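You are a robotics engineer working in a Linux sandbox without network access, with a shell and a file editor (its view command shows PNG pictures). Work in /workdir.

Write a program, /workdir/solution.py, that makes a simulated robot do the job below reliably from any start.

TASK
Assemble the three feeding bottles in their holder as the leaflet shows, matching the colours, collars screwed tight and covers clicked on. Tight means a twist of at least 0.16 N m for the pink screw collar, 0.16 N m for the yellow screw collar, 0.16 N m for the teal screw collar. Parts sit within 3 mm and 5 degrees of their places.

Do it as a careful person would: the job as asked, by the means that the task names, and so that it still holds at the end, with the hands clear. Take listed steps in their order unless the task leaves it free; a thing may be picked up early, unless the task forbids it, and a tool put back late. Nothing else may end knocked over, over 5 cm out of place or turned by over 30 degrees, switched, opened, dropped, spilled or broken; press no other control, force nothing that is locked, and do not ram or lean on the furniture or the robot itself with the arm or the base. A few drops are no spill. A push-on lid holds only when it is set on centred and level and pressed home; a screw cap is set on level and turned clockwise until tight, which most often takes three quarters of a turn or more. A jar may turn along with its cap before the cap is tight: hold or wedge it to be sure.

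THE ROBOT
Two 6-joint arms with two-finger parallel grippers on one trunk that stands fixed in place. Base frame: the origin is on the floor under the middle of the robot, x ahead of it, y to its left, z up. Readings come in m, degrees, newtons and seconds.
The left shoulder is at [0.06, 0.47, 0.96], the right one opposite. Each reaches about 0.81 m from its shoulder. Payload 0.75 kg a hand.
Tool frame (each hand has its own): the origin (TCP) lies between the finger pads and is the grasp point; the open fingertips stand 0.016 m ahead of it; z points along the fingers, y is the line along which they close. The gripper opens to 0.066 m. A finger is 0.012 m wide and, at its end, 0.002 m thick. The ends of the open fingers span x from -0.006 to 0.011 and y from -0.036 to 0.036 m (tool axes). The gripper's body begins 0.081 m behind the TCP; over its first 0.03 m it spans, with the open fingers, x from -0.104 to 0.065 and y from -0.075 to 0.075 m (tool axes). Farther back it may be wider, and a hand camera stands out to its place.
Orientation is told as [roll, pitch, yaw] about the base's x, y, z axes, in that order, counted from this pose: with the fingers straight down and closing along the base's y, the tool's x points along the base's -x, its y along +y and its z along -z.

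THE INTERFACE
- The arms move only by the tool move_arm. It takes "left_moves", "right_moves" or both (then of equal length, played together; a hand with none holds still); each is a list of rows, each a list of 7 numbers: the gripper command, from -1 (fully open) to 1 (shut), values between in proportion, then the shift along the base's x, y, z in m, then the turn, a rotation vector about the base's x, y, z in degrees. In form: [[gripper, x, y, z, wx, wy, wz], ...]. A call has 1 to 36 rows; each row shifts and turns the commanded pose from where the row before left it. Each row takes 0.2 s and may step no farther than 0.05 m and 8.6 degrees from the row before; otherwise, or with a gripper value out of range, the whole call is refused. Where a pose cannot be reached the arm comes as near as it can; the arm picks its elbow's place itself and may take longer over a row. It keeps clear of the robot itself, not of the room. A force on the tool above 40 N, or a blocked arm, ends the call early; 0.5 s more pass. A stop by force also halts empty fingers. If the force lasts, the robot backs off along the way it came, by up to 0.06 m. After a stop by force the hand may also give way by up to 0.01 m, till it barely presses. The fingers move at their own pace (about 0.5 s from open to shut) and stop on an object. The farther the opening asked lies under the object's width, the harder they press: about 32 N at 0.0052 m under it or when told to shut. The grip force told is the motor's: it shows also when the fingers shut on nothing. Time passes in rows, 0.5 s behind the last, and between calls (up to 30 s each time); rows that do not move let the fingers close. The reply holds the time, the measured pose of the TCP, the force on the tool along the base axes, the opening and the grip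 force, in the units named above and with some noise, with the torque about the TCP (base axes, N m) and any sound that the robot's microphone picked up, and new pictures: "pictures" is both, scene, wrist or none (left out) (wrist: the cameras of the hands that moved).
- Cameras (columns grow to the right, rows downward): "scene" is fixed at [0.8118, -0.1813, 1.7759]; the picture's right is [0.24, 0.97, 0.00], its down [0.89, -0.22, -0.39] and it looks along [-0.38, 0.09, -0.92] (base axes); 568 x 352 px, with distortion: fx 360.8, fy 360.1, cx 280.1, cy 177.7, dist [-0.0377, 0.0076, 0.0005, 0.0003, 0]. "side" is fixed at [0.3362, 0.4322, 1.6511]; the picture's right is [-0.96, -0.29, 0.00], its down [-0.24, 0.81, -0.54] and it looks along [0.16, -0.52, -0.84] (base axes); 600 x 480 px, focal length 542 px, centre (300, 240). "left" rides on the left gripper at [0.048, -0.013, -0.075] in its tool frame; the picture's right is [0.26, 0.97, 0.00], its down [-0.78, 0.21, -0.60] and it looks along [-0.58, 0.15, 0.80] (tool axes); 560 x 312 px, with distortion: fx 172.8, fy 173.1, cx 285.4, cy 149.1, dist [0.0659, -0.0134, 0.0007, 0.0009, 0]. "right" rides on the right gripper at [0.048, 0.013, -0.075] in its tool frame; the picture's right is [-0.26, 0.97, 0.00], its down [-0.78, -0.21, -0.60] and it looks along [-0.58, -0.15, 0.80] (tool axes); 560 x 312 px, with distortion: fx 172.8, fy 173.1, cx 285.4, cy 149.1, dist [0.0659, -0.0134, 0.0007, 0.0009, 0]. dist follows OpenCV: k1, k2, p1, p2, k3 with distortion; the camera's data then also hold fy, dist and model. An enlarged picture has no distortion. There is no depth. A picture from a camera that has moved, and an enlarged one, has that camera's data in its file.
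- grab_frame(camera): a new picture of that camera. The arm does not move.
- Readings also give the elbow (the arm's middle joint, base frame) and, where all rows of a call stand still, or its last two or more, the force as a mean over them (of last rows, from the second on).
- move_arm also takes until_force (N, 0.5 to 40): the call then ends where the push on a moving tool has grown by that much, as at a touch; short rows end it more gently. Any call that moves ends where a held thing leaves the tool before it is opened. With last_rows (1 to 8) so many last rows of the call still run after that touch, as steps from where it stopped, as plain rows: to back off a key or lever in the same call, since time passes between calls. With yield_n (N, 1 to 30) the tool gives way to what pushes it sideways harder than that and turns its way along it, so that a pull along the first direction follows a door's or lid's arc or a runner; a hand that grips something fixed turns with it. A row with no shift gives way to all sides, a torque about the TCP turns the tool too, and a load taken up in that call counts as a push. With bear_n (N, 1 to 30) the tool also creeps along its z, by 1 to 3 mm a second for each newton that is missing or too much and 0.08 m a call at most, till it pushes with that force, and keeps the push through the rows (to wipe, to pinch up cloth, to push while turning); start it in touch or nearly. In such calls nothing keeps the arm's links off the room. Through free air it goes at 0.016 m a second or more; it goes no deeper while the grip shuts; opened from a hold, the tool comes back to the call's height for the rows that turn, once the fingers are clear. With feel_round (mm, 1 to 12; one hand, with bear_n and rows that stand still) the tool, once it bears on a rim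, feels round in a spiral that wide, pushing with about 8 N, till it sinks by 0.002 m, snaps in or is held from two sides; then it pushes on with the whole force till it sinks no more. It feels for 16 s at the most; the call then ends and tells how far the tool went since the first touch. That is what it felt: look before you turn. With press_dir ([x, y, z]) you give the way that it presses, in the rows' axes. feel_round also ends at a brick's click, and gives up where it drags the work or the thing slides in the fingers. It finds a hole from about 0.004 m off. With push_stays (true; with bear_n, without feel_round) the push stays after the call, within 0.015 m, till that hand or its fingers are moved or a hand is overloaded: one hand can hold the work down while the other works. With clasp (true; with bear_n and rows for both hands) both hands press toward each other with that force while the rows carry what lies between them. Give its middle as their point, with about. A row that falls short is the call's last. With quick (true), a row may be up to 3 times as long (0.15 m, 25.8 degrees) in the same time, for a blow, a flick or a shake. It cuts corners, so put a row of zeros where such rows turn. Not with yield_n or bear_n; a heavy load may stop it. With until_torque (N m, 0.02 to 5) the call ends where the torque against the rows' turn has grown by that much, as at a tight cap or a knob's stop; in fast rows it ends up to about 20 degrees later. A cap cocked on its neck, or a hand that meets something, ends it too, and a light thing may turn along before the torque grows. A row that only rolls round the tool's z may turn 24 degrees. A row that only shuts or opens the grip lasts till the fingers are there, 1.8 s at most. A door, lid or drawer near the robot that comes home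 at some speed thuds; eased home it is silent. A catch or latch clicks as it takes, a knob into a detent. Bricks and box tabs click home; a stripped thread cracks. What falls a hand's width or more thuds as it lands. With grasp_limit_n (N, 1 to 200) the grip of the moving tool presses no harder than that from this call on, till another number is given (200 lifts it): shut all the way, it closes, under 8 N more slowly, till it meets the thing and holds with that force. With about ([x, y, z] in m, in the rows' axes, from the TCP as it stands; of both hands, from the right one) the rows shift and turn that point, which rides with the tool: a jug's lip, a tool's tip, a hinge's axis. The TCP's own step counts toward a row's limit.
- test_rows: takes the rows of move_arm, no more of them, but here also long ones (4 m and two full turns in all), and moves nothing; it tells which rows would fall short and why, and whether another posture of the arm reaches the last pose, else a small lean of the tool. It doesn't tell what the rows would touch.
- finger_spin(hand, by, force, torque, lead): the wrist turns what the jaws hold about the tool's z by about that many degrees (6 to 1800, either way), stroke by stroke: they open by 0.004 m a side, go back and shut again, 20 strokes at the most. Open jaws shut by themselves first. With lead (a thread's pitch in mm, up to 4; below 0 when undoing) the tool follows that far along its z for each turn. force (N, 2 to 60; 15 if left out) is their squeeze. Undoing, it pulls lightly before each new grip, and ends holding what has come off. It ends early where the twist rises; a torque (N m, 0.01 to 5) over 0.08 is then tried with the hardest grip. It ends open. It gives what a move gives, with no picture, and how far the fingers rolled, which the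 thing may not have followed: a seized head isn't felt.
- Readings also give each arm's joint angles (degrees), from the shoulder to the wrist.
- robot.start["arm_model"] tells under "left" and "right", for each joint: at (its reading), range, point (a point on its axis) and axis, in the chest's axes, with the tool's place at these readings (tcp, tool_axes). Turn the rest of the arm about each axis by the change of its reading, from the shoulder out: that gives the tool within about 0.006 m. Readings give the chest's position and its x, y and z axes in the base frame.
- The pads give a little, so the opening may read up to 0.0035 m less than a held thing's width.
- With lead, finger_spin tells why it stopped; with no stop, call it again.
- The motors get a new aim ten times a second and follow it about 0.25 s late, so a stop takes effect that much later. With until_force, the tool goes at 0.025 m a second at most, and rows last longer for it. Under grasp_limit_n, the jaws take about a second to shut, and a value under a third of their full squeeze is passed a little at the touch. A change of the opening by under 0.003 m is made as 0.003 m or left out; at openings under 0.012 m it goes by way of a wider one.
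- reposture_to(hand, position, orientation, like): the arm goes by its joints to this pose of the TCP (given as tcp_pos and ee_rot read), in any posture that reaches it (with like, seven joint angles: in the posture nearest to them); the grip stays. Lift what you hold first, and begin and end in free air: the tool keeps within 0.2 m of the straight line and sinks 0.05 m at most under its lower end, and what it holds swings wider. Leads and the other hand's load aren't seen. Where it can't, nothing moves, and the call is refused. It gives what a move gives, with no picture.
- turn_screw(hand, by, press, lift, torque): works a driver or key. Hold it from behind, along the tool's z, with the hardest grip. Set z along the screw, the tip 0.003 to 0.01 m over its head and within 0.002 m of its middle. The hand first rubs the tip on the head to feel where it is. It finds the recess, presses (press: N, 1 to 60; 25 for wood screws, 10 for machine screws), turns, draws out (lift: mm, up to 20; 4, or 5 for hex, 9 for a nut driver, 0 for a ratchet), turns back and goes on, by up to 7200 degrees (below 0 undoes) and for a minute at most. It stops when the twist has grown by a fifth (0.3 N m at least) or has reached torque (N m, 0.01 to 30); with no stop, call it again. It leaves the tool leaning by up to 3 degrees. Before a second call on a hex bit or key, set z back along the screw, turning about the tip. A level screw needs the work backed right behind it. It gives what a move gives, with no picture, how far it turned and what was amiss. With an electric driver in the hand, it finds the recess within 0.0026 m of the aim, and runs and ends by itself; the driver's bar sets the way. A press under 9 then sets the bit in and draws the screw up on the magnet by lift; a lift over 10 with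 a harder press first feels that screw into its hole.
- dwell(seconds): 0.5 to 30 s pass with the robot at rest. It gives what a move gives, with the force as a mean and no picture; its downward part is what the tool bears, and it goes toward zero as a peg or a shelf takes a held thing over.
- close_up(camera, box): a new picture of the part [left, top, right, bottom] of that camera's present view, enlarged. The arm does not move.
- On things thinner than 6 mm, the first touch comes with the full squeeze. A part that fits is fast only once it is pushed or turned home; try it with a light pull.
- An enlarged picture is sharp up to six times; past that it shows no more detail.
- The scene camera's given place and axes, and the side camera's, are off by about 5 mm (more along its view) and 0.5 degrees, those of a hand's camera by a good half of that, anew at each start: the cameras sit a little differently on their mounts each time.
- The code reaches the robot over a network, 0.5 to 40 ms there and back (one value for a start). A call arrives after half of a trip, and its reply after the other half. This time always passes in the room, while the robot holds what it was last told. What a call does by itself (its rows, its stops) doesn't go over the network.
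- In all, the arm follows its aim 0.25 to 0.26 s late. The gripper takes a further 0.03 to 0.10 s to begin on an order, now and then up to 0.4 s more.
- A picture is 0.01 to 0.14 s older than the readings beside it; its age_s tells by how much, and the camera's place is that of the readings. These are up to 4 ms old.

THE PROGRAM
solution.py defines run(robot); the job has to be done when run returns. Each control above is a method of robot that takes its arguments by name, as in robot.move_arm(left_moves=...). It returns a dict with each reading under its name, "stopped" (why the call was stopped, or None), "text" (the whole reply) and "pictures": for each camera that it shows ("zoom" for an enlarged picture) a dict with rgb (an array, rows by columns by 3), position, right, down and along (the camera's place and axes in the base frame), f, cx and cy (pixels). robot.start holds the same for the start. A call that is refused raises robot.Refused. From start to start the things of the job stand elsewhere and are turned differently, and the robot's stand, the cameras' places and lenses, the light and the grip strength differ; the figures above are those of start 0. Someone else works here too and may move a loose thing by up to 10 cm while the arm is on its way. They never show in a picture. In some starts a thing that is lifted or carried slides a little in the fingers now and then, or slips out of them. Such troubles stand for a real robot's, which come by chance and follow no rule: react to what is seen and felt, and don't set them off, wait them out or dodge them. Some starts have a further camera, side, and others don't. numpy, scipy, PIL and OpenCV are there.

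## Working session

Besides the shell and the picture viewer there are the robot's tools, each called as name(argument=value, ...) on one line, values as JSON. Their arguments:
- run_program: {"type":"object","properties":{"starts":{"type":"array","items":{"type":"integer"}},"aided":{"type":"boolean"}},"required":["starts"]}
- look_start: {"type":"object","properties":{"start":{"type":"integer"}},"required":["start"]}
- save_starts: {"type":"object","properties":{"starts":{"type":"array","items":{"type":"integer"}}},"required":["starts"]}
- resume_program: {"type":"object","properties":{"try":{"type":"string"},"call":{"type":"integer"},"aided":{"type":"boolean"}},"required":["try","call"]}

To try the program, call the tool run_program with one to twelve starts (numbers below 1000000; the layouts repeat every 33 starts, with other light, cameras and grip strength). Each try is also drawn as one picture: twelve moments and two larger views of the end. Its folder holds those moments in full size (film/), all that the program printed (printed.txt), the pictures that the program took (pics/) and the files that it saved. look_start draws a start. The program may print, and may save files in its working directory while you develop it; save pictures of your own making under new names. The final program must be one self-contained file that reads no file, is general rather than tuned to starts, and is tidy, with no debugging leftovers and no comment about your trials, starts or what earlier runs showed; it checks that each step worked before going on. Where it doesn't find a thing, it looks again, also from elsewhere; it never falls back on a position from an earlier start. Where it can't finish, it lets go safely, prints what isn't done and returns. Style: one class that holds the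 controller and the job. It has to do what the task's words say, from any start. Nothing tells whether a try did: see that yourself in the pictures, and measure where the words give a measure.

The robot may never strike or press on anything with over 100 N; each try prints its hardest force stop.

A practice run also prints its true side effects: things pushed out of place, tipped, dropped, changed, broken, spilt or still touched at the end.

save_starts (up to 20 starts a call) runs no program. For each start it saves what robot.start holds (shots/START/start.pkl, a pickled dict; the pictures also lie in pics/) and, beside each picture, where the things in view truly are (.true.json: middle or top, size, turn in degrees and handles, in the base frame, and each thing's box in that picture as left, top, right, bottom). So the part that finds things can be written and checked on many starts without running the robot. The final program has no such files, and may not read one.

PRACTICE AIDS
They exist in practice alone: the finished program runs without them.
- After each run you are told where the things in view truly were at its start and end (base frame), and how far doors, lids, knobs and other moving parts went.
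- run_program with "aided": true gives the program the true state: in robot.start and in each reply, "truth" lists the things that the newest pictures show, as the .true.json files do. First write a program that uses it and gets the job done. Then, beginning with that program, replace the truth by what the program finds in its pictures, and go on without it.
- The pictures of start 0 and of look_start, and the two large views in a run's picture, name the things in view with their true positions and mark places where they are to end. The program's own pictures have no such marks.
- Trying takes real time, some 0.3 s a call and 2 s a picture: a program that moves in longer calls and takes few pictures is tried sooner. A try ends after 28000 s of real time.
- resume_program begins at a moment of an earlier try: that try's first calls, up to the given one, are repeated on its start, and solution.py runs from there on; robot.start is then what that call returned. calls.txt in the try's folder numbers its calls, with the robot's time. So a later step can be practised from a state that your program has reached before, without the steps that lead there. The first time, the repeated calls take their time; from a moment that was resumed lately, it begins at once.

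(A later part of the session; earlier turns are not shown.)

```bash
cd /workdir/dev; cat src/60_job.py
```

```text
# ---------------------------------------------------------------- the controller and the job

class BottleJob:
    """Finds the parts, calibrates both arms with their cameras, and assembles the bottles step by step."""

    TABLE_HEIGHT_GUESS = 0.75
    PARKED = np.array([45, -35, 128, 0, 80, 0]) * DEG
    TURNS = turn(2, np.arange(0, 360, 7.5) * DEG)

    def __init__(self, robot):
        self.robot, self.reading = robot, robot.start
        self.arms = [self.make_arm(hand) for hand in HANDS]
        self.fixed_cameras = [Record(name=name, lens=lens_of(picture), T=picture_pose(picture), gain=None)
                              for name, picture in robot.start["pictures"].items() if name not in HANDS]
        self.board = self.leaflet = None
        self.loose = []
        self.stacks = {colour: [] for colour in COLOURS}
        self.unsure, self.clicked = set(), False
        self.MISHAPS = (RuntimeError, ValueError, robot.Refused)

    def make_arm(self, hand):
        model = self.robot.start["arm_model"][hand]
        shoulder = np.add(self.robot.start["chest position"], model["point"][1])
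        picture = self.robot.start["pictures"][hand]
        arm = Record(name=hand, side=np.sign(shoulder[1]), shoulder=shoulder, lens=lens_of(picture), gain=np.ones(3),
                     errors=np.zeros(15), sightings=[], lead=np.zeros(6), gap=FULL_GAP, held=None)
        arm.mount = inverse(self.read_pose(arm)) @ picture_pose(picture)
        arm.planned = arm.reached = self.joints(arm)
        return arm

    def note(self, *words):
        pass

    # ---- where the arms are

    def read_pose(self, arm):
        turned = Rotation.from_euler("xyz", self.reading[arm.name + "_ee_rot"], degrees=True).as_matrix()
        return frame(self.reading[arm.name + "_tcp_pos"], turned @ np.diag([-1.0, 1, -1]))

    def joints(self, arm):
        return solve_joints(frame(-arm.shoulder) @ self.read_pose(arm))

    def tool(self, arm, q=None, errors=None):
        """The tool's true pose for joint readings q (default: the present ones)."""
        errors = arm.errors if errors is None else errors
        return frame(arm.shoulder + errors[6:9]) @ forward((self.joints(arm) if q is None else q) + errors[:6])

    def joints_for(self, arm, T):
        return solve_joints(frame(-arm.shoulder - arm.errors[6:9]) @ T) - arm.errors[:6]

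    def camera_mount(self, arm, errors=None):
        errors = arm.errors if errors is None else errors
        return arm.mount @ frame(errors[9:12], rotation(errors[12:]))

    def finger_gap(self, arm):
        return self.reading[arm.name + "_finger_gap"]

    # ---- motion

    def command(self, arm, rows, **options):
        self.reading = self.robot.move_arm(**{arm.name + "_moves": rows}, **options)
        self.clicked |= any(word in self.reading["text"].partition("heard:")[2] for word in ("snap", "click"))
        return self.reading["stopped"]

    def follow(self, arm, path, blind=False, lead=None):
        """Lead the joints along a path, commanding each beyond its friction, or by a fixed lead.

        The path starts where the arm is measured to be or, if blind, where the last path ended.
        """
        last, ahead = arm.planned, arm.lead
        if not blind:
            last = self.joints(arm)
            ahead = np.clip(ahead - (last - arm.reached), -dead_band(last), dead_band(last))
        aim, rows, stopped = forward(last + ahead), [], None
        grip = float(np.clip(1 - 2 * arm.gap / FULL_GAP, -1, 1))
        for q in path:
            ahead, last = np.clip(ahead + 10 * (q - last), -dead_band(q), dead_band(q)) if lead is None else lead, q
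            step = difference(forward(q + ahead), aim)
            count = int(max(norm(step[:3]) / 0.049, norm(step[3:]) / (8.5 * DEG))) + 1
            rows += [[grip, *(step[:3] / count).tolist(), *(step[3:] / count / DEG).tolist()]] * count
            aim = forward(q + ahead)
        while rows and not stopped:
            stopped, rows = self.command(arm, rows[:36]), rows[36:]
        arm.reached = self.joints(arm)
        arm.planned, arm.lead = (arm.reached, np.zeros(6)) if stopped else (last, ahead)
        if stopped:
            raise RuntimeError(stopped)

    def move_joints(self, arm, corners, pace=1.0):
        """Go through joint-space corners, easing in and out."""
        corners = [self.joints(arm), *corners]
        path = np.vstack([np.linspace(a, b, 25) for a, b in zip(corners, corners[1:])])
        poses = forward(path)
        steps = np.array([difference(a, b) for a, b in zip(poses[1:], poses)])
        cost = np.max([norm(steps[:, :3]) / 0.042, norm(steps[:, 3:]) / (7.5 * DEG),
                       np.abs(np.diff(path, axis=0)).max(1) / (9 * DEG)], 0) / pace
        rows = np.r_[0, np.cumsum(cost + 1e-6)]
        speeds = np.r_[0.4, 0.75, np.ones(max(int(rows[-1] - 1.5), 0)), 0.7, 0.4, 0.15, 0]
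        marks = np.cumsum(speeds) / speeds.sum() * rows[-1]
        self.follow(arm, np.array([np.interp(marks, rows, joint) for joint in path.T]).T)

    def move_line(self, arm, T, step=0.012):
        start = self.tool(arm)
        way = difference(T, start)
        count = int(max(norm(way[:3]) / step, norm(way[3:]) / (min(4, step / MM) * DEG))) + 1
        self.move_through(arm, [displaced(start, way * k / count) for k in range(1, count + 1)])

    def move_through(self, arm, poses, forces=np.zeros(3), **options):
        """Lead the tool through poses while it exerts a force, or one for each pose."""
        path = self.joints_for(arm, np.array(poses))
        if np.isnan(path).any():
            raise RuntimeError("a pose is out of reach")
        forces = np.broadcast_to(forces, (len(path), 3))
        self.follow(arm, [q + bend(q, force) for q, force in zip(path, forces)], **options)

    def settle(self, arm, T, sideways=0.7 * MM, upright=3 * MM, tries=4):
        """Correct until the tool is within these distances of T, sparing the shoulder, which sticks the most."""
        for _ in range(tries):
            q, error = self.joints(arm), difference(T, self.tool(arm))
            if self.bears(arm):
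                error[2] = max(error[2], 0)
            level = abs(error[2]) < upright
            if level and norm(error[:2]) < sideways and norm(error[3:]) < 1.5 * DEG:
                break
            scale = np.array([0.2 * MM, 0.2 * MM, 2 * MM, 0.7 * DEG, 0.7 * DEG, DEG])
            damping = np.diag(1 / np.array([5, 0.08 if level else 5, 5, 5, 5, 5]) / DEG)
            self.follow(arm, [q + np.linalg.lstsq(np.vstack([jacobian_of(q) / scale[:, None], damping]),
                                                  np.r_[error / scale, np.zeros(6)], rcond=None)[0]])

    def bears(self, arm):
        """Whether the tool presses down on something, beyond what the joints' friction shows."""
        return self.reading[arm.name + "_ft_force"][2] > 7.5

    def relax(self, arm):
        """Stop pressing: bring the command back to where the arm is."""
        self.follow(arm, [self.joints(arm)], blind=True, lead=np.zeros(6))

    def lift(self, arm, height):
        """Go straight up by a height, or as far as the arm reaches."""
        options = frame(UP * np.linspace(height, 0, 9)[:, None]) @ self.tool(arm)
        usable = self.joints_for(arm, options)[:, 2] > min(self.joints(arm)[2] - DEG, 24 * DEG)
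        self.move_line(arm, options[np.argmax(usable)], 0.008)

    def set_gap(self, arm, gap, **options):
        arm.gap = gap
        if self.command(arm, [[1 - 2 * gap / FULL_GAP] + [0.0] * 6], **options):
            arm.planned, arm.reached, arm.lead = self.joints(arm), self.joints(arm), np.zeros(6)

    def travel(self, arm, goal):
        """Go to a posture by the lowest way that keeps clear of everything."""
        for other in self.arms:
            if other is not arm:
                self.park(other)
        self.go_clear(arm, goal)

    def park(self, arm):
        goal = self.PARKED * [arm.side, 1, 1, 1, 1, 1]
        if np.abs(self.joints(arm) - goal).max() > 6 * DEG:
            self.go_clear(arm, goal)

    def go_clear(self, arm, goal):
        start = self.joints(arm)
        routes = [[goal]] if self.board is None else [
            [self.raised(arm, start, up), self.raised(arm, goal, down), goal]
            for up, down in ((0, 0), (0.04, 0.04), (0.09, 0.03), (0.03, 0.09), (0.09, 0.09), (0.15, 0.08),
                             (0.08, 0.15), (0.16, 0.16), (0.24, 0.24))]
        best = (-np.inf, routes[0])
        for route in routes if self.board is not None else ():
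            corners = [start, *route]
            path = np.vstack([np.linspace(a, b, int(np.abs(b - a).max() / (1.5 * DEG)) + 2)
                              for a, b in zip(corners, corners[1:])])
            poses = self.tool(arm, path)
            room = self.clearance(poses, self.moving_points(arm), cap=0.04)
            away = [norm(poses[:, :3, 3] - poses[end, :3, 3]) for end in (0, -1)]
            wanted = np.min([np.full(len(room), 0.03), room[0] - 2 * MM + 0.2 * away[0],
                             room[-1] - 2 * MM + 0.2 * away[1]], 0)
            best = max(best, ((room - wanted).min(), route), key=lambda option: option[0])
            if best[0] >= 0:
                break
        self.move_joints(arm, best[1], 0.8 if arm.held else 1.0)

    def raised(self, arm, q, height):
        """The posture with the tool that much higher, drawn toward the shoulder if need be."""
        T = frame(UP * height) @ self.tool(arm, q)
        inward = unit((arm.shoulder - T[:3, 3] + HAND_LENGTH * T[:3, 2]) * [1, 1, 0])
        options = self.joints_for(arm, frame(inward * np.arange(0, 0.2, 0.01)[:, None]) @ T)
        usable = np.flatnonzero(options[:, 2] >= min(q[2], 50 * DEG) - DEG)
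        if height == 0 or not len(usable):
            return q
        higher = options[usable[0]]
        if higher[4] < 22 * DEG or np.abs(higher - q)[3:].max() > 45 * DEG:
            higher[3:] = q[3:]
        return higher

    # ---- keeping clear

    def ring_pose(self, colour):
        return self.board @ RING_PLACES[colour]

    def placed(self):
        return [part for stack in self.stacks.values() for part in stack]

    def bodies(self, without=()):
        """Shape and pose of every ring and every part that no hand holds."""
        parts = self.loose + self.placed()
        return ([(SHAPES["ring", colour], self.ring_pose(colour)) for colour in COLOURS]
                + [(part.shape, part.T) for part in parts if not any(part is other for other in without)])

    def moving_points(self, arm):
        points = hand_points(self.finger_gap(arm) if arm.held else arm.gap)
        points[:, 4] = 1
        return np.vstack([points, self.load_points(arm)]) if arm.held else points

    def load_points(self, arm):
        load = apply(inverse(arm.held.grasp), arm.held.shape.skin[::2])
        return np.c_[load, np.tile([0, 1], (len(load), 1))]

    def clearance(self, poses, points, bodies=None, cap=0.02):
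        """For each pose, the least room that the points (with their needs and weights) have to spare."""
        world = (points[:, :3] @ np.swapaxes(poses[:, :3, :3], 1, 2) + poses[:, None, :3, 3]).reshape(-1, 3)
        local = apply(inverse(self.board), world)
        room = local[:, 2] + BOARD_THICKNESS
        low = np.flatnonzero(local[:, 2] < 2 * RACK[1][2] + cap + 0.005)
        for box in (BOARD, JIG, RACK):
            room[low] = np.minimum(room[low], box_distance(local[low], *box))
        if self.leaflet is not None:
            far = np.flatnonzero(local[:, 0] > 0.1)
            sheet = apply(inverse(self.leaflet @ turn(1, -LEAFLET_SLOPE)), world[far])
            half = np.array([*LEAFLET_SIZE, 0.1]) / 2
            room[far] = np.minimum(room[far], box_distance(sheet, half * [1, 0, -1], half) - 0.004)
        near = np.flatnonzero(world[:, 0] < 0.25)
        for arm in self.arms:
            for middle, half in ((arm.shoulder, (0.11, 0.11, 0.05)), (arm.shoulder * [1, 0, 0.5], (0.12, 0.62, 0.37))):
                room[near] = np.minimum(room[near], box_distance(world[near], middle, half))
        low = np.flatnonzero(local[:, 2] < 0.17 + cap)
        x, y = world[low, 0].copy(), world[low, 1].copy()
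        for shape, T in self.bodies() if bodies is None else bodies:
            middle = apply(T, shape.middle)
            span = shape.radius + shape.height / 2 * np.abs(T[:2, 2]) + cap + 0.005
            near = low[(np.abs(x - middle[0]) < span[0]) & (np.abs(y - middle[1]) < span[1])]
            room[near] = np.minimum(room[near], shape_distance(shape, apply(inverse(T), world[near])))
        return np.minimum(((room.reshape(len(poses), -1) - points[:, 3]) * points[:, 4]).min(1), cap)

    # ---- cameras

    def enlarged(self, camera, box):
        box = np.clip(box, 0, np.tile(camera.lens.size, 2))
        return self.robot.close_up(camera=camera.name, box=box.round(1).tolist())["pictures"]["zoom"]

    def whole_picture(self, camera):
        return self.robot.grab_frame(camera=camera.name)["pictures"][camera.name]

    def hand_view(self, arm, points=None, margin=0.012):
        """A view from the hand's camera, enlarged round the points if any are given. It carries the tool's pose."""
        if points is None:
            picture = self.whole_picture(arm)
        else:
            camera = Record(**vars(arm.lens), T=self.tool(arm) @ self.camera_mount(arm))
            pixels = np.clip(project(camera, points), 0, camera.size)
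            border = margin * camera.f[0] / max(np.median(depth(camera, points)), 0.05) + 4
            half = camera.size / 2 * np.clip(((np.ptp(pixels, axis=0) + 2 * border) / camera.size).max(), 0.22, 1)
            middle = np.clip((pixels.min(0) + pixels.max(0)) / 2, half, camera.size - half)
            picture = self.enlarged(arm, np.r_[middle - half, middle + half])
        q = solve_joints(frame(-arm.shoulder) @ picture_pose(picture) @ inverse(arm.mount))
        view = make_view(picture, arm.gain, self.tool(arm, q) @ self.camera_mount(arm))
        view.q, view.tool, view.picture, view.doubt = q, self.tool(arm, q), picture, 0.3
        return view

    def register(self, view, spread, reaches):
        """Correct a view's camera pose on the board's edges. Returns the fit."""
        fit = align([view], board_edges, self.board, apply(inverse(self.board), view.T[:3, 3]), spread, reaches)
        fit.camera = self.board @ inverse(fit.T) @ view.T
        return fit

    def find_board(self):
        """Take the board as the measure of all things, and place the fixed cameras by it."""
        views = []
        for camera in self.fixed_cameras:
            picture = self.whole_picture(camera)
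            view = make_view(picture, 1, camera.T)
            guess = rough_board(view, self.TABLE_HEIGHT_GUESS) if self.board is None else self.board
            colour = mat_colour(view, guess)
            if colour is None:
                continue
            view = make_view(picture, MAT_RGB / colour, camera.T)
            fit = align([view], board_edges, guess, np.zeros(3), [0.02, 0.02, 0.03, 0.012, 0.012, 0.05],
                        [10, 7, 5, 3, 2, 2])
            self.note("board", camera.name, fit.support, fit.count)
            if fit.support > 0.35:
                if self.board is None:
                    self.board = frame(fit.T[:3, 3]) @ turn(2, np.arctan2(fit.T[1, 0], fit.T[0, 0]))
                view.T = camera.T = self.board @ inverse(fit.T) @ camera.T
                camera.gain = MAT_RGB / colour
                views.append(view)
        self.fixed_cameras = [camera for camera in self.fixed_cameras if camera.gain is not None]
        if not views:
            raise RuntimeError("the work board is not to be seen")
        self.leaflet = find_leaflet(views, self.board)

    def track_board(self):
        """Follow the board, and what stands in the holder, if it has been shifted."""
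        camera, corners = self.fixed_cameras[0], box_corners(*BOARD)
        fit = align([make_view(self.whole_picture(camera), camera.gain, camera.T)], board_edges, self.board,
                    np.zeros(3), [0.02, 0.02, 1e-5, 1e-5, 1e-5, 0.05], [10, 7, 5, 3, 2, 2])
        self.note("track", fit.support, difference(fit.T, self.board) / np.repeat([MM, DEG], 3))
        if fit.support > 0.35 and norm(apply(fit.T, corners) - apply(self.board, corners)).max() > 3 * MM:
            for part in self.placed():
                part.T = fit.T @ inverse(self.board) @ part.T
            self.board = fit.T

    def overview(self, camera):
        """The table round the board in one sharp view, joined from enlarged pictures."""
        lens = Record(**vars(camera.lens), T=camera.T)
        area = apply(self.board, np.moveaxis(np.mgrid[-0.21:0.38:0.02, -0.6:0.61:0.02, -0.01:0.12:0.11], 0, -1))
        pixels = project(lens, area.reshape(-1, 3))
        pixels = pixels[in_view(lens, pixels)]
        zoom = np.clip(900 * norm(camera.T[:3, 3] - self.board[:3, 3]) / lens.f[0], 1.5, 3.5)
        tile = lens.size / zoom
        low, high = pixels.min(0), np.maximum(pixels.max(0) - tile, pixels.min(0))
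        pictures = []
        for corner in np.stack(np.meshgrid(*(np.linspace(a, b, int(np.ceil((b - a) / (0.94 * size))) + 1)
                                             for a, b, size in zip(low, high, tile))), -1).reshape(-1, 2):
            if ((pixels > corner + 6) & (pixels < corner + tile - 6)).all(1).any():
                pictures.append(self.enlarged(camera, np.r_[corner, corner + tile]))
        view = make_view(stitch(pictures), camera.gain, camera.T)
        fit = self.register(view, [0.004] * 3 + [0.004] * 3, [5, 3, 2, 2])
        if fit.support > 0.25:
            view.T = camera.T = fit.camera
        hide_surroundings(view, self.board, self.leaflet)
        for part in self.placed():
            hide(view, apply(part.T, part.shape.skin))
        return view

    def still_wanted(self):
        return [(kind, None if kind in ("tube", "teat") else colour)
                for colour in COLOURS for kind in STEPS[len(self.stacks[colour]):]]

    def survey(self, closely=False):
        """Find the parts that are not yet in the holder, with the fixed cameras and, if closely, the hands' too."""
        for arm in self.arms:
            self.park(arm)
        self.track_board()
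        views = [self.overview(camera) for camera in self.fixed_cameras]
        for arm in self.arms if closely else ():
            for lookout in ((-0.1, 0.38, 0.3, 0, 15, 0), (-0.05, 0.12, 0.3, 0, 0, 0), (0, 0.25, 0.3, 0, 0, 150)):
                if self.look_from(arm, *lookout):
                    views.append(self.overview(Record(name=arm.name, lens=arm.lens, gain=arm.gain,
                                                      T=self.tool(arm) @ self.camera_mount(arm))))
        self.loose = find_parts(views, self.still_wanted(), self.board)
        self.note("survey", views)

    def look_from(self, arm, x, y, z, tilt, swing, roll):
        """Go to a place over the arm's side of the board, or as near as it reaches. Returns whether it could."""
        place = apply(self.board, np.array([x, arm.side * y, z]))
        outward = (place - arm.shoulder) * [1, 1, 0]
        T = tool_pose(place, np.arctan2(outward[1], outward[0]) + arm.side * swing * DEG, tilt * DEG,
                      arm.side * roll * DEG)
        options = self.joints_for(arm, frame(-outward * np.arange(0, 0.4, 0.02)[:, None]) @ T)
        usable = np.flatnonzero(options[:, 2] > 45 * DEG)
        if len(usable):
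            self.travel(arm, options[usable[0]])
        return len(usable) > 0

    # ---- calibration

    def calibrate(self, arm):
        """Learn where the arm truly is from how its camera sees the board in several postures."""
        colours = []
        for lookout in ((-0.1, 0.2, 0.24, 0, 0, 0), (-0.12, 0.08, 0.21, 10, -30, -50), (-0.12, 0.1, 0.2, 35, -25, -130),
                        (-0.15, 0.05, 0.2, 25, 0, 0), (-0.1, 0.1, 0.2, 35, 20, 40), (-0.1, 0.22, 0.22, 20, 35, 70),
                        (-0.05, 0.15, 0.21, 45, 15, 140)):
            if self.look_from(arm, *lookout):
                view = self.hand_view(arm)
                colour = mat_colour(make_view(view.picture, 1, view.T), self.board)
                if colour is not None:
                    colours.append(colour)
                    arm.gain = MAT_RGB / np.median(colours, 0)
                    self.add_sighting(arm, view)
        if len(arm.sightings) < 4:
            raise RuntimeError(f"the {arm.name} hand's camera does not make out the board")

    def add_sighting(self, arm, seen):
        """Add a view of the board to the arm's calibration."""
        fits = []
        for nod, pan in ((0, 0), (0.05, 0), (-0.05, 0), (0, 0.05), (0, -0.05))[:1 if len(arm.sightings) > 3 else 5]:
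            view = make_view(seen.picture, arm.gain, seen.T @ turn(0, nod) @ turn(1, pan))
            fits.append(self.register(view, [0.02] * 3 + [0.06] * 3, [20, 14, 10, 6, 4, 3, 2, 2]))
        fit = max(fits, key=lambda fit: fit.count)
        self.note("sighting", arm.name, fit.count, fit.support, difference(fit.camera, seen.T) / np.repeat([MM, DEG], 3))
        if fit.count < 100 or fit.support < 0.4:
            return
        covariance = np.linalg.inv(fit.information) + np.diag(np.repeat([0.8 * MM, 0.15 * DEG], 3) ** 2)
        arm.sightings.append((seen.q, fit.camera, np.linalg.inv(np.linalg.cholesky(covariance))))
        spread = np.r_[np.array([1.5, 1.5, 1.5, 3, 3, 3]) * DEG, [0.015] * 3, [0.003] * 3, [0.35 * DEG] * 3]

        def misfit(scaled):
            errors = scaled * spread
            mount = self.camera_mount(arm, errors)
            return np.concatenate([scaled] + [weight @ difference(self.tool(arm, q, errors) @ mount, camera)
                                              for q, camera, weight in arm.sightings])

        arm.errors = least_squares(misfit, arm.errors / spread, loss="soft_l1", f_scale=2).x * spread
```

```bash
cd /workdir/dev; head -250 src/80_act.py
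```

```text
    # ---- seeing single parts

    def neighbours(self, T, without=()):
        return [(shape, pose) for shape, pose in self.bodies(without) if norm(pose[:3, 3] - T[:3, 3]) < 0.18]

    def locate(self, arm, part, radius):
        """Measure where a loose part is, within a distance of where it was last seen."""
        view = self.hand_view(arm, apply(part.T, part.shape.skin), radius + 0.008)
        others = self.neighbours(part.T, [part])
        finds = [sharpen([view], part.shape, part.T, rest_spread(part.T), others, 6 if radius else 2.5)]
        if radius:
            finds += fit_part([view], part.kind, part.shape, apply(part.T, part.shape.anchor), radius, self.board, others)
        best = max(finds, key=lambda find: find.support * (find.share + 1))
        self.note("locate", part.kind, view, [(part.shape, best.T)], part.T, best.share, best.support)
        if best.support < 0.5 or best.support + best.share < 0.75:
            raise RuntimeError(f"a {part.kind} is not where it was seen")
        part.T = respun(best.T, part.T)

    def holds(self, arm):
        """Whether the fingers are apart by about the width of the part that they should hold."""
        return arm.held is not None and 0.4 * arm.held.width < self.finger_gap(arm) < arm.held.width + 0.014

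    def held_pose(self, arm):
        return self.tool(arm) @ inverse(arm.held.grasp)

    def inspect(self, arm, also=np.zeros((0, 3))):
        """Measure how the held part sits in the fingers. Returns the view, which also shows the points given."""
        part = arm.held
        if not self.holds(arm):
            raise RuntimeError(f"a {part.kind} is not in the fingers")
        view = self.hand_view(arm, np.vstack([apply(self.held_pose(arm), part.shape.skin), also]), 0.008)
        T, pads = view.tool @ inverse(part.grasp), view.tool @ frame(UP * 0.008)
        others = self.neighbours(T)

        def better(best, starts, squashes):
            for start in starts:
                for squash in squashes:
                    find = sharpen([view], part.shape, start, [0.004] * 3 + [0.15] * 3, others, 4, (pads[:3, 1], squash))
                    if find.support > best.support:
                        best, best.squash = find, squash
            return best

        pressed = np.minimum((self.finger_gap(arm) / MM + 0.5) / np.array([30.2, 36.6]), 1)
        best = better(Record(support=-1), [T], pressed if part.kind == "teat" else [1])
        for enough, axis, swings, slides in ((0.92, 1, (-5, 5), (0,)), (0.8, 1, (-12, 0, 12), (-5, 5)),
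                                             (0.8, 1, (-30, -20, 20, 30), (0,)), (0.6, 2, (-25, -12, 12, 25), (0,)),
                                             (0.6, 0, (-20, 20), (0,)), (0.6, 1, (-45, 0, 45), (-12, -6))):
            if best.support < enough:
                best = better(best, [frame(UP * slide * MM) @ pads @ turn(axis, swing * DEG) @ inverse(pads) @ T
                                     for swing in swings for slide in slides], [best.squash])
        if part.kind == "teat":
            best = better(best, [best.T], best.squash + np.array([-0.025, 0.025, -0.05, 0.05]))
        self.note("inspect", part.kind, view, [(part.shape, best.T)], T, best.squash, best.support)
        view.shows_part = best.support > 0.45
        if view.shows_part:
            part.grasp = inverse(respun(best.T, T)) @ view.tool
        return view

    def sight_stack(self, view, colour, foot, others=()):
        """Where the foot of a bottle, or its empty ring, is in a view."""
        members = [(part.shape, part.level) for part in self.stacks[colour]] or [(SHAPES["ring", colour], 0)]
        top = UP * max(height + shape.height for shape, height in members)
        foot = frame([*foot[:2, 3], self.ring_pose(colour)[2, 3]], self.board[:3, :3])
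        fit = align([view], stack_edges(members, others), foot, top, [0.003] * 3 + [0.01] * 3,
                    search_widths([view], apply(foot, top), 4), 0.25 * MM)
        self.note("stack", colour, view, [(shape, fit.T @ frame(UP * height)) for shape, height in members], foot, fit.count, fit.support)
        return frame(apply(fit.T, top) - top, self.board[:3, :3]) if fit.support > 0.3 else foot

    def sight(self, arm, colour, foot, audit=False):
        """Measure, in one picture, the held part in the fingers and the stack under it. Returns the stack's foot.

        An audit makes sure that the stack's top part is still there.
        """
        part = arm.held
        view = self.inspect(arm, apply(foot, circle(0.028, {"bottle": 0.012, "tube": 0.07}.get(part.kind, 0.09), 12)))
        if not view.shows_part:
            raise RuntimeError(f"a {part.kind} sits oddly in the fingers")
        held = [(part.shape, self.held_pose(arm))]
        foot = self.sight_stack(view, colour, foot, held)
        if audit:
            top = self.stacks[colour][-1]
            hide(view, apply(held[0][1], part.shape.skin))
            find = sharpen([view], top.shape, foot @ frame(UP * top.level), [MM] * 3 + [0.02] * 3,
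                           held + self.neighbours(foot, [top]), 1.5)
            self.note("audit", top.kind, find.share, find.support)
            if find.share < -0.15 and find.support < 0.82:
                self.stacks[colour].pop()
                self.unsure.add(colour)
                raise RuntimeError(f"the {top.kind} of the {colour} bottle is not in its place any more")
        return foot

    def check_place(self, arm, part, colour, foot, rest, enough=0.8):
        """Look for a part that is not yet counted to a stack on top of it; it should rest so high over its place.

        It is added to the stack if it sits well, and to the loose parts if it sits askew. Returns whether it sits well.
        """
        part.level = SEATS[part.kind][0] * MM + rest
        part.T = foot @ frame(UP * part.level)
        view = self.hand_view(arm, apply(part.T, part.shape.skin), 0.016)
        place = self.sight_stack(view, colour, foot, [(part.shape, part.T)]) @ frame(UP * part.level)
        others, finds = self.neighbours(place), []
        enough -= 0.12 * (part.kind == "bottle")
        for tilt, heights, widest in ((0, (0, 4, 8, -4), 4), (12, (4,), 4), (24, (7,), 6), (38, (12,), 6)):
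            if not any(find.support > enough + 0.07 and find.share > 0.2 for find in finds):
                starts = [place @ frame(UP * height * MM) @ turn(2, heading * DEG) @ turn(1, tilt * DEG)
                          for height in heights for heading in range(0, 360 if tilt else 1, 45)]
                finds += [sharpen([view], part.shape, start, [0.003] * 3 + [0.1] * 3, others, widest) for start in starts]
        best = max(finds, key=lambda find: find.support + 0.3 * find.share + 0.02 * (find is finds[0]))
        self.note("seated", part.kind, view, [(part.shape, best.T)], place, best.share, best.support)
        if best.support < 0.55 or best.share < 0:
            return False
        off = apply(inverse(place) @ best.T, part.shape.anchor) - part.shape.anchor
        if norm(off[:2]) > 4 * MM or off[2] > 4.5 * MM or best.T[2, 2] < np.cos(5 * DEG) or best.support < enough:
            part.T, part.quality = best.T, np.inf
            self.loose.append(part)
            return False
        self.add_to_stack(part, colour)
        return True

    def add_to_stack(self, part, colour):
        part.T = self.ring_pose(colour) @ frame(UP * part.level)
        self.stacks[colour].append(part)
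        self.unsure.discard(colour)

    # ---- taking and setting down

    def hover_posture(self, arm, T, distance):
        """The posture that holds the tool a distance back from T, leaning outward if the arm is too short for that."""
        T, leans = backed_off(T, distance), np.arange(0, 31, 2) * DEG
        axis = unit(np.cross(T[:3, 3] - arm.shoulder, UP))
        options = self.joints_for(arm, np.array([frame(T[:3, 3], rotation(axis * lean) @ T[:3, :3]) for lean in leans]))
        return options[np.argmin(np.minimum(strain(options), 50) + leans / (1.5 * DEG) + 99 * np.isnan(options).any(1))]

    def pick(self, part, colour, plan):
        """Take a loose part that is meant for a ring. Returns the plan that it was in the end taken by."""
        for _ in range(4):
            arm, expected = plan.arm, part.T
            self.note("plan", arm.name, plan.cost, plan.direct, plan.width / MM, angle_between(plan.pose[:3, 2], -part.T[:3, 2]) / DEG)
            arm.gap = opening(plan.width, plan.margin)
            self.travel(arm, self.hover_posture(arm, plan.pose, 0.065))
            self.locate(arm, part, 0.012)
            change = difference(part.T @ frame(part.shape.anchor), expected @ frame(part.shape.anchor))
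            if norm(change[:3]) < 0.004 and norm(change[3:]) < 5 * DEG:
                break
            plan = self.plan_pick(part, colour)
            if plan is None:
                raise RuntimeError(f"there is no way to take hold of a {part.kind}")
        else:
            raise RuntimeError(f"a {part.kind} does not keep still")
        hold = inverse(expected) @ plan.pose
        self.move_line(arm, backed_off(part.T @ hold, 0.025))
        self.locate(arm, part, 0)
        self.move_line(arm, part.T @ hold, 0.008)
        self.settle(arm, part.T @ hold, 1.5 * MM, 1.5 * MM, 3)
        self.set_gap(arm, 0, grasp_limit_n=GRIP_FORCES[part.kind])
        self.note("gripped", self.finger_gap(arm) / MM, self.reading[arm.name + "_gripper_force"], difference(self.tool(arm), part.T @ hold)[:3] / MM)
        self.loose = [other for other in self.loose if other is not part]
        part.grasp, part.width = inverse(part.T) @ self.tool(arm), plan.width
        arm.held = part
        if self.holds(arm):
            self.set_gap(arm, 0)
            self.lift_clear(arm)
        self.inspect(arm)
        return plan

    def lift_clear(self, arm):
        """Lift the held part out of whatever it stands in."""
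        heights = np.arange(0.03, 0.11, 0.01)
        room = self.clearance(frame(UP * heights[:, None]) @ self.tool(arm), self.load_points(arm))
        self.lift(arm, heights[np.argmax(np.minimum(room, 3 * MM))])

    def let_go(self, arm, width):
        """Open the fingers and draw back."""
        self.set_gap(arm, opening(width, LEAVING_MARGIN))
        arm.held = None
        self.move_line(arm, self.tool(arm, self.hover_posture(arm, self.tool(arm), 0.04)), 0.01)

    def set_aside(self, arm, colour):
        """Put the held part down on the mat, so that it can be taken in a better way."""
        part = arm.held
        finishes = [(other, self.seat_costs(other, part.kind, colour)) for other in self.arms]
        for _ in range(3):
            grasp = part.grasp
            stance = self.best_stance(part, [(arm, grasp_table(grasp, part.width).view(np.recarray), np.zeros(1))], finishes)
            if stance is None:
                raise RuntimeError(f"there is no room to set down a {part.kind}")
            self.note("aside", stance.cost, stance.rest[:3, 3], stance.rest[:3, 2])
            self.travel(arm, self.joints_for(arm, frame(UP * 0.03) @ stance.pose))
            self.inspect(arm)
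            if angle_between(inverse(grasp)[:3, 2], inverse(part.grasp)[:3, 2]) < 6 * DEG:
                break
        pose = stance.pose @ inverse(grasp) @ part.grasp
        self.move_line(arm, frame(UP * 0.008) @ pose, 0.008)
        self.move_line(arm, pose, 0.004)
        self.settle(arm, pose, 3 * MM, 1.5 * MM)
        if self.bears(arm):
            self.relax(arm)
        part.T = stance.rest
        self.loose.append(part)
        self.let_go(arm, part.width)

    def seat(self, arm, colour):
        """Bring the held part to its place on a ring's stack, or set it aside if its grasp does not allow that."""
        part, foot, way = arm.held, self.ring_pose(colour), self.plan_seat(arm, colour)
        height, clear, line_up, _, entered, drop = np.array(SEATS[part.kind]) * MM
        if way is None:
            return self.set_aside(arm, colour)
        self.note("seat cost", len(way), np.degrees(np.arccos(-(way[[0, -1]] @ part.grasp)[:, 2, 2])))

        def pose(stage, lift=0.0):
            return foot @ frame(UP * (height + lift)) @ way[stage] @ part.grasp

        def above():
            return self.held_pose(arm)[2, 3] - foot[2, 3] - height

        self.travel(arm, self.joints_for(arm, pose(0, clear - line_up)))
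        foot = self.sight(arm, colour, foot, audit=part.kind in ("teat", "collar"))
        self.unsure.add(colour)
        self.clicked = False
        for _ in range(4 if len(way) > 2 else 8):
            self.move_line(arm, pose(0), 0.006)
            foot = self.sight(arm, colour, foot)
            self.settle(arm, pose(0), {"bottle": 1.5, "tube": 2}.get(part.kind, 0.9) * MM)
            self.note("lined", difference(self.tool(arm), pose(0)) / np.repeat([MM, DEG], 3))
            self.move_line(arm, pose(1), 0.003)
            if len(way) > 2:
                self.settle(arm, pose(1), 1.5 * MM, 1.8 * MM, 2)
                self.note("dipped", difference(self.tool(arm), pose(1)) / np.repeat([MM, DEG], 3), self.reading[arm.name + "_ft_force"])
                self.settle(arm, pose(2), 0.8 * MM, 3 * MM, 2)
                self.note("hooked", difference(self.tool(arm), pose(2)) / np.repeat([MM, DEG], 3), self.reading[arm.name + "_ft_force"])
                self.move_line(arm, pose(3), 0.002)
            foot = self.sight(arm, colour, foot)
            self.note("down", np.r_[difference(self.tool(arm), pose(-1))[:2], above()] / MM, self.reading[arm.name + "_ft_force"])
            if above() > entered or self.bears(arm):
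                self.relax(arm)
                self.note("relaxed", above() / MM)
            if above() < entered or self.clicked:
                break
            self.lift(arm, max(line_up - above(), 0))
        else:
            raise RuntimeError(f"the {part.kind} does not go onto the {colour} bottle's place")
        if above() > drop:
            self.move_line(arm, frame(UP * (drop - above())) @ self.tool(arm), 0.004)
            if self.bears(arm):
                self.relax(arm)
        self.let_go(arm, part.width)
        part.fast, part.turned, part.level = part.kind not in ("collar", "cover"), 0.0, height
        if part.kind == "cover" and self.clicked:
            part.fast = True
```

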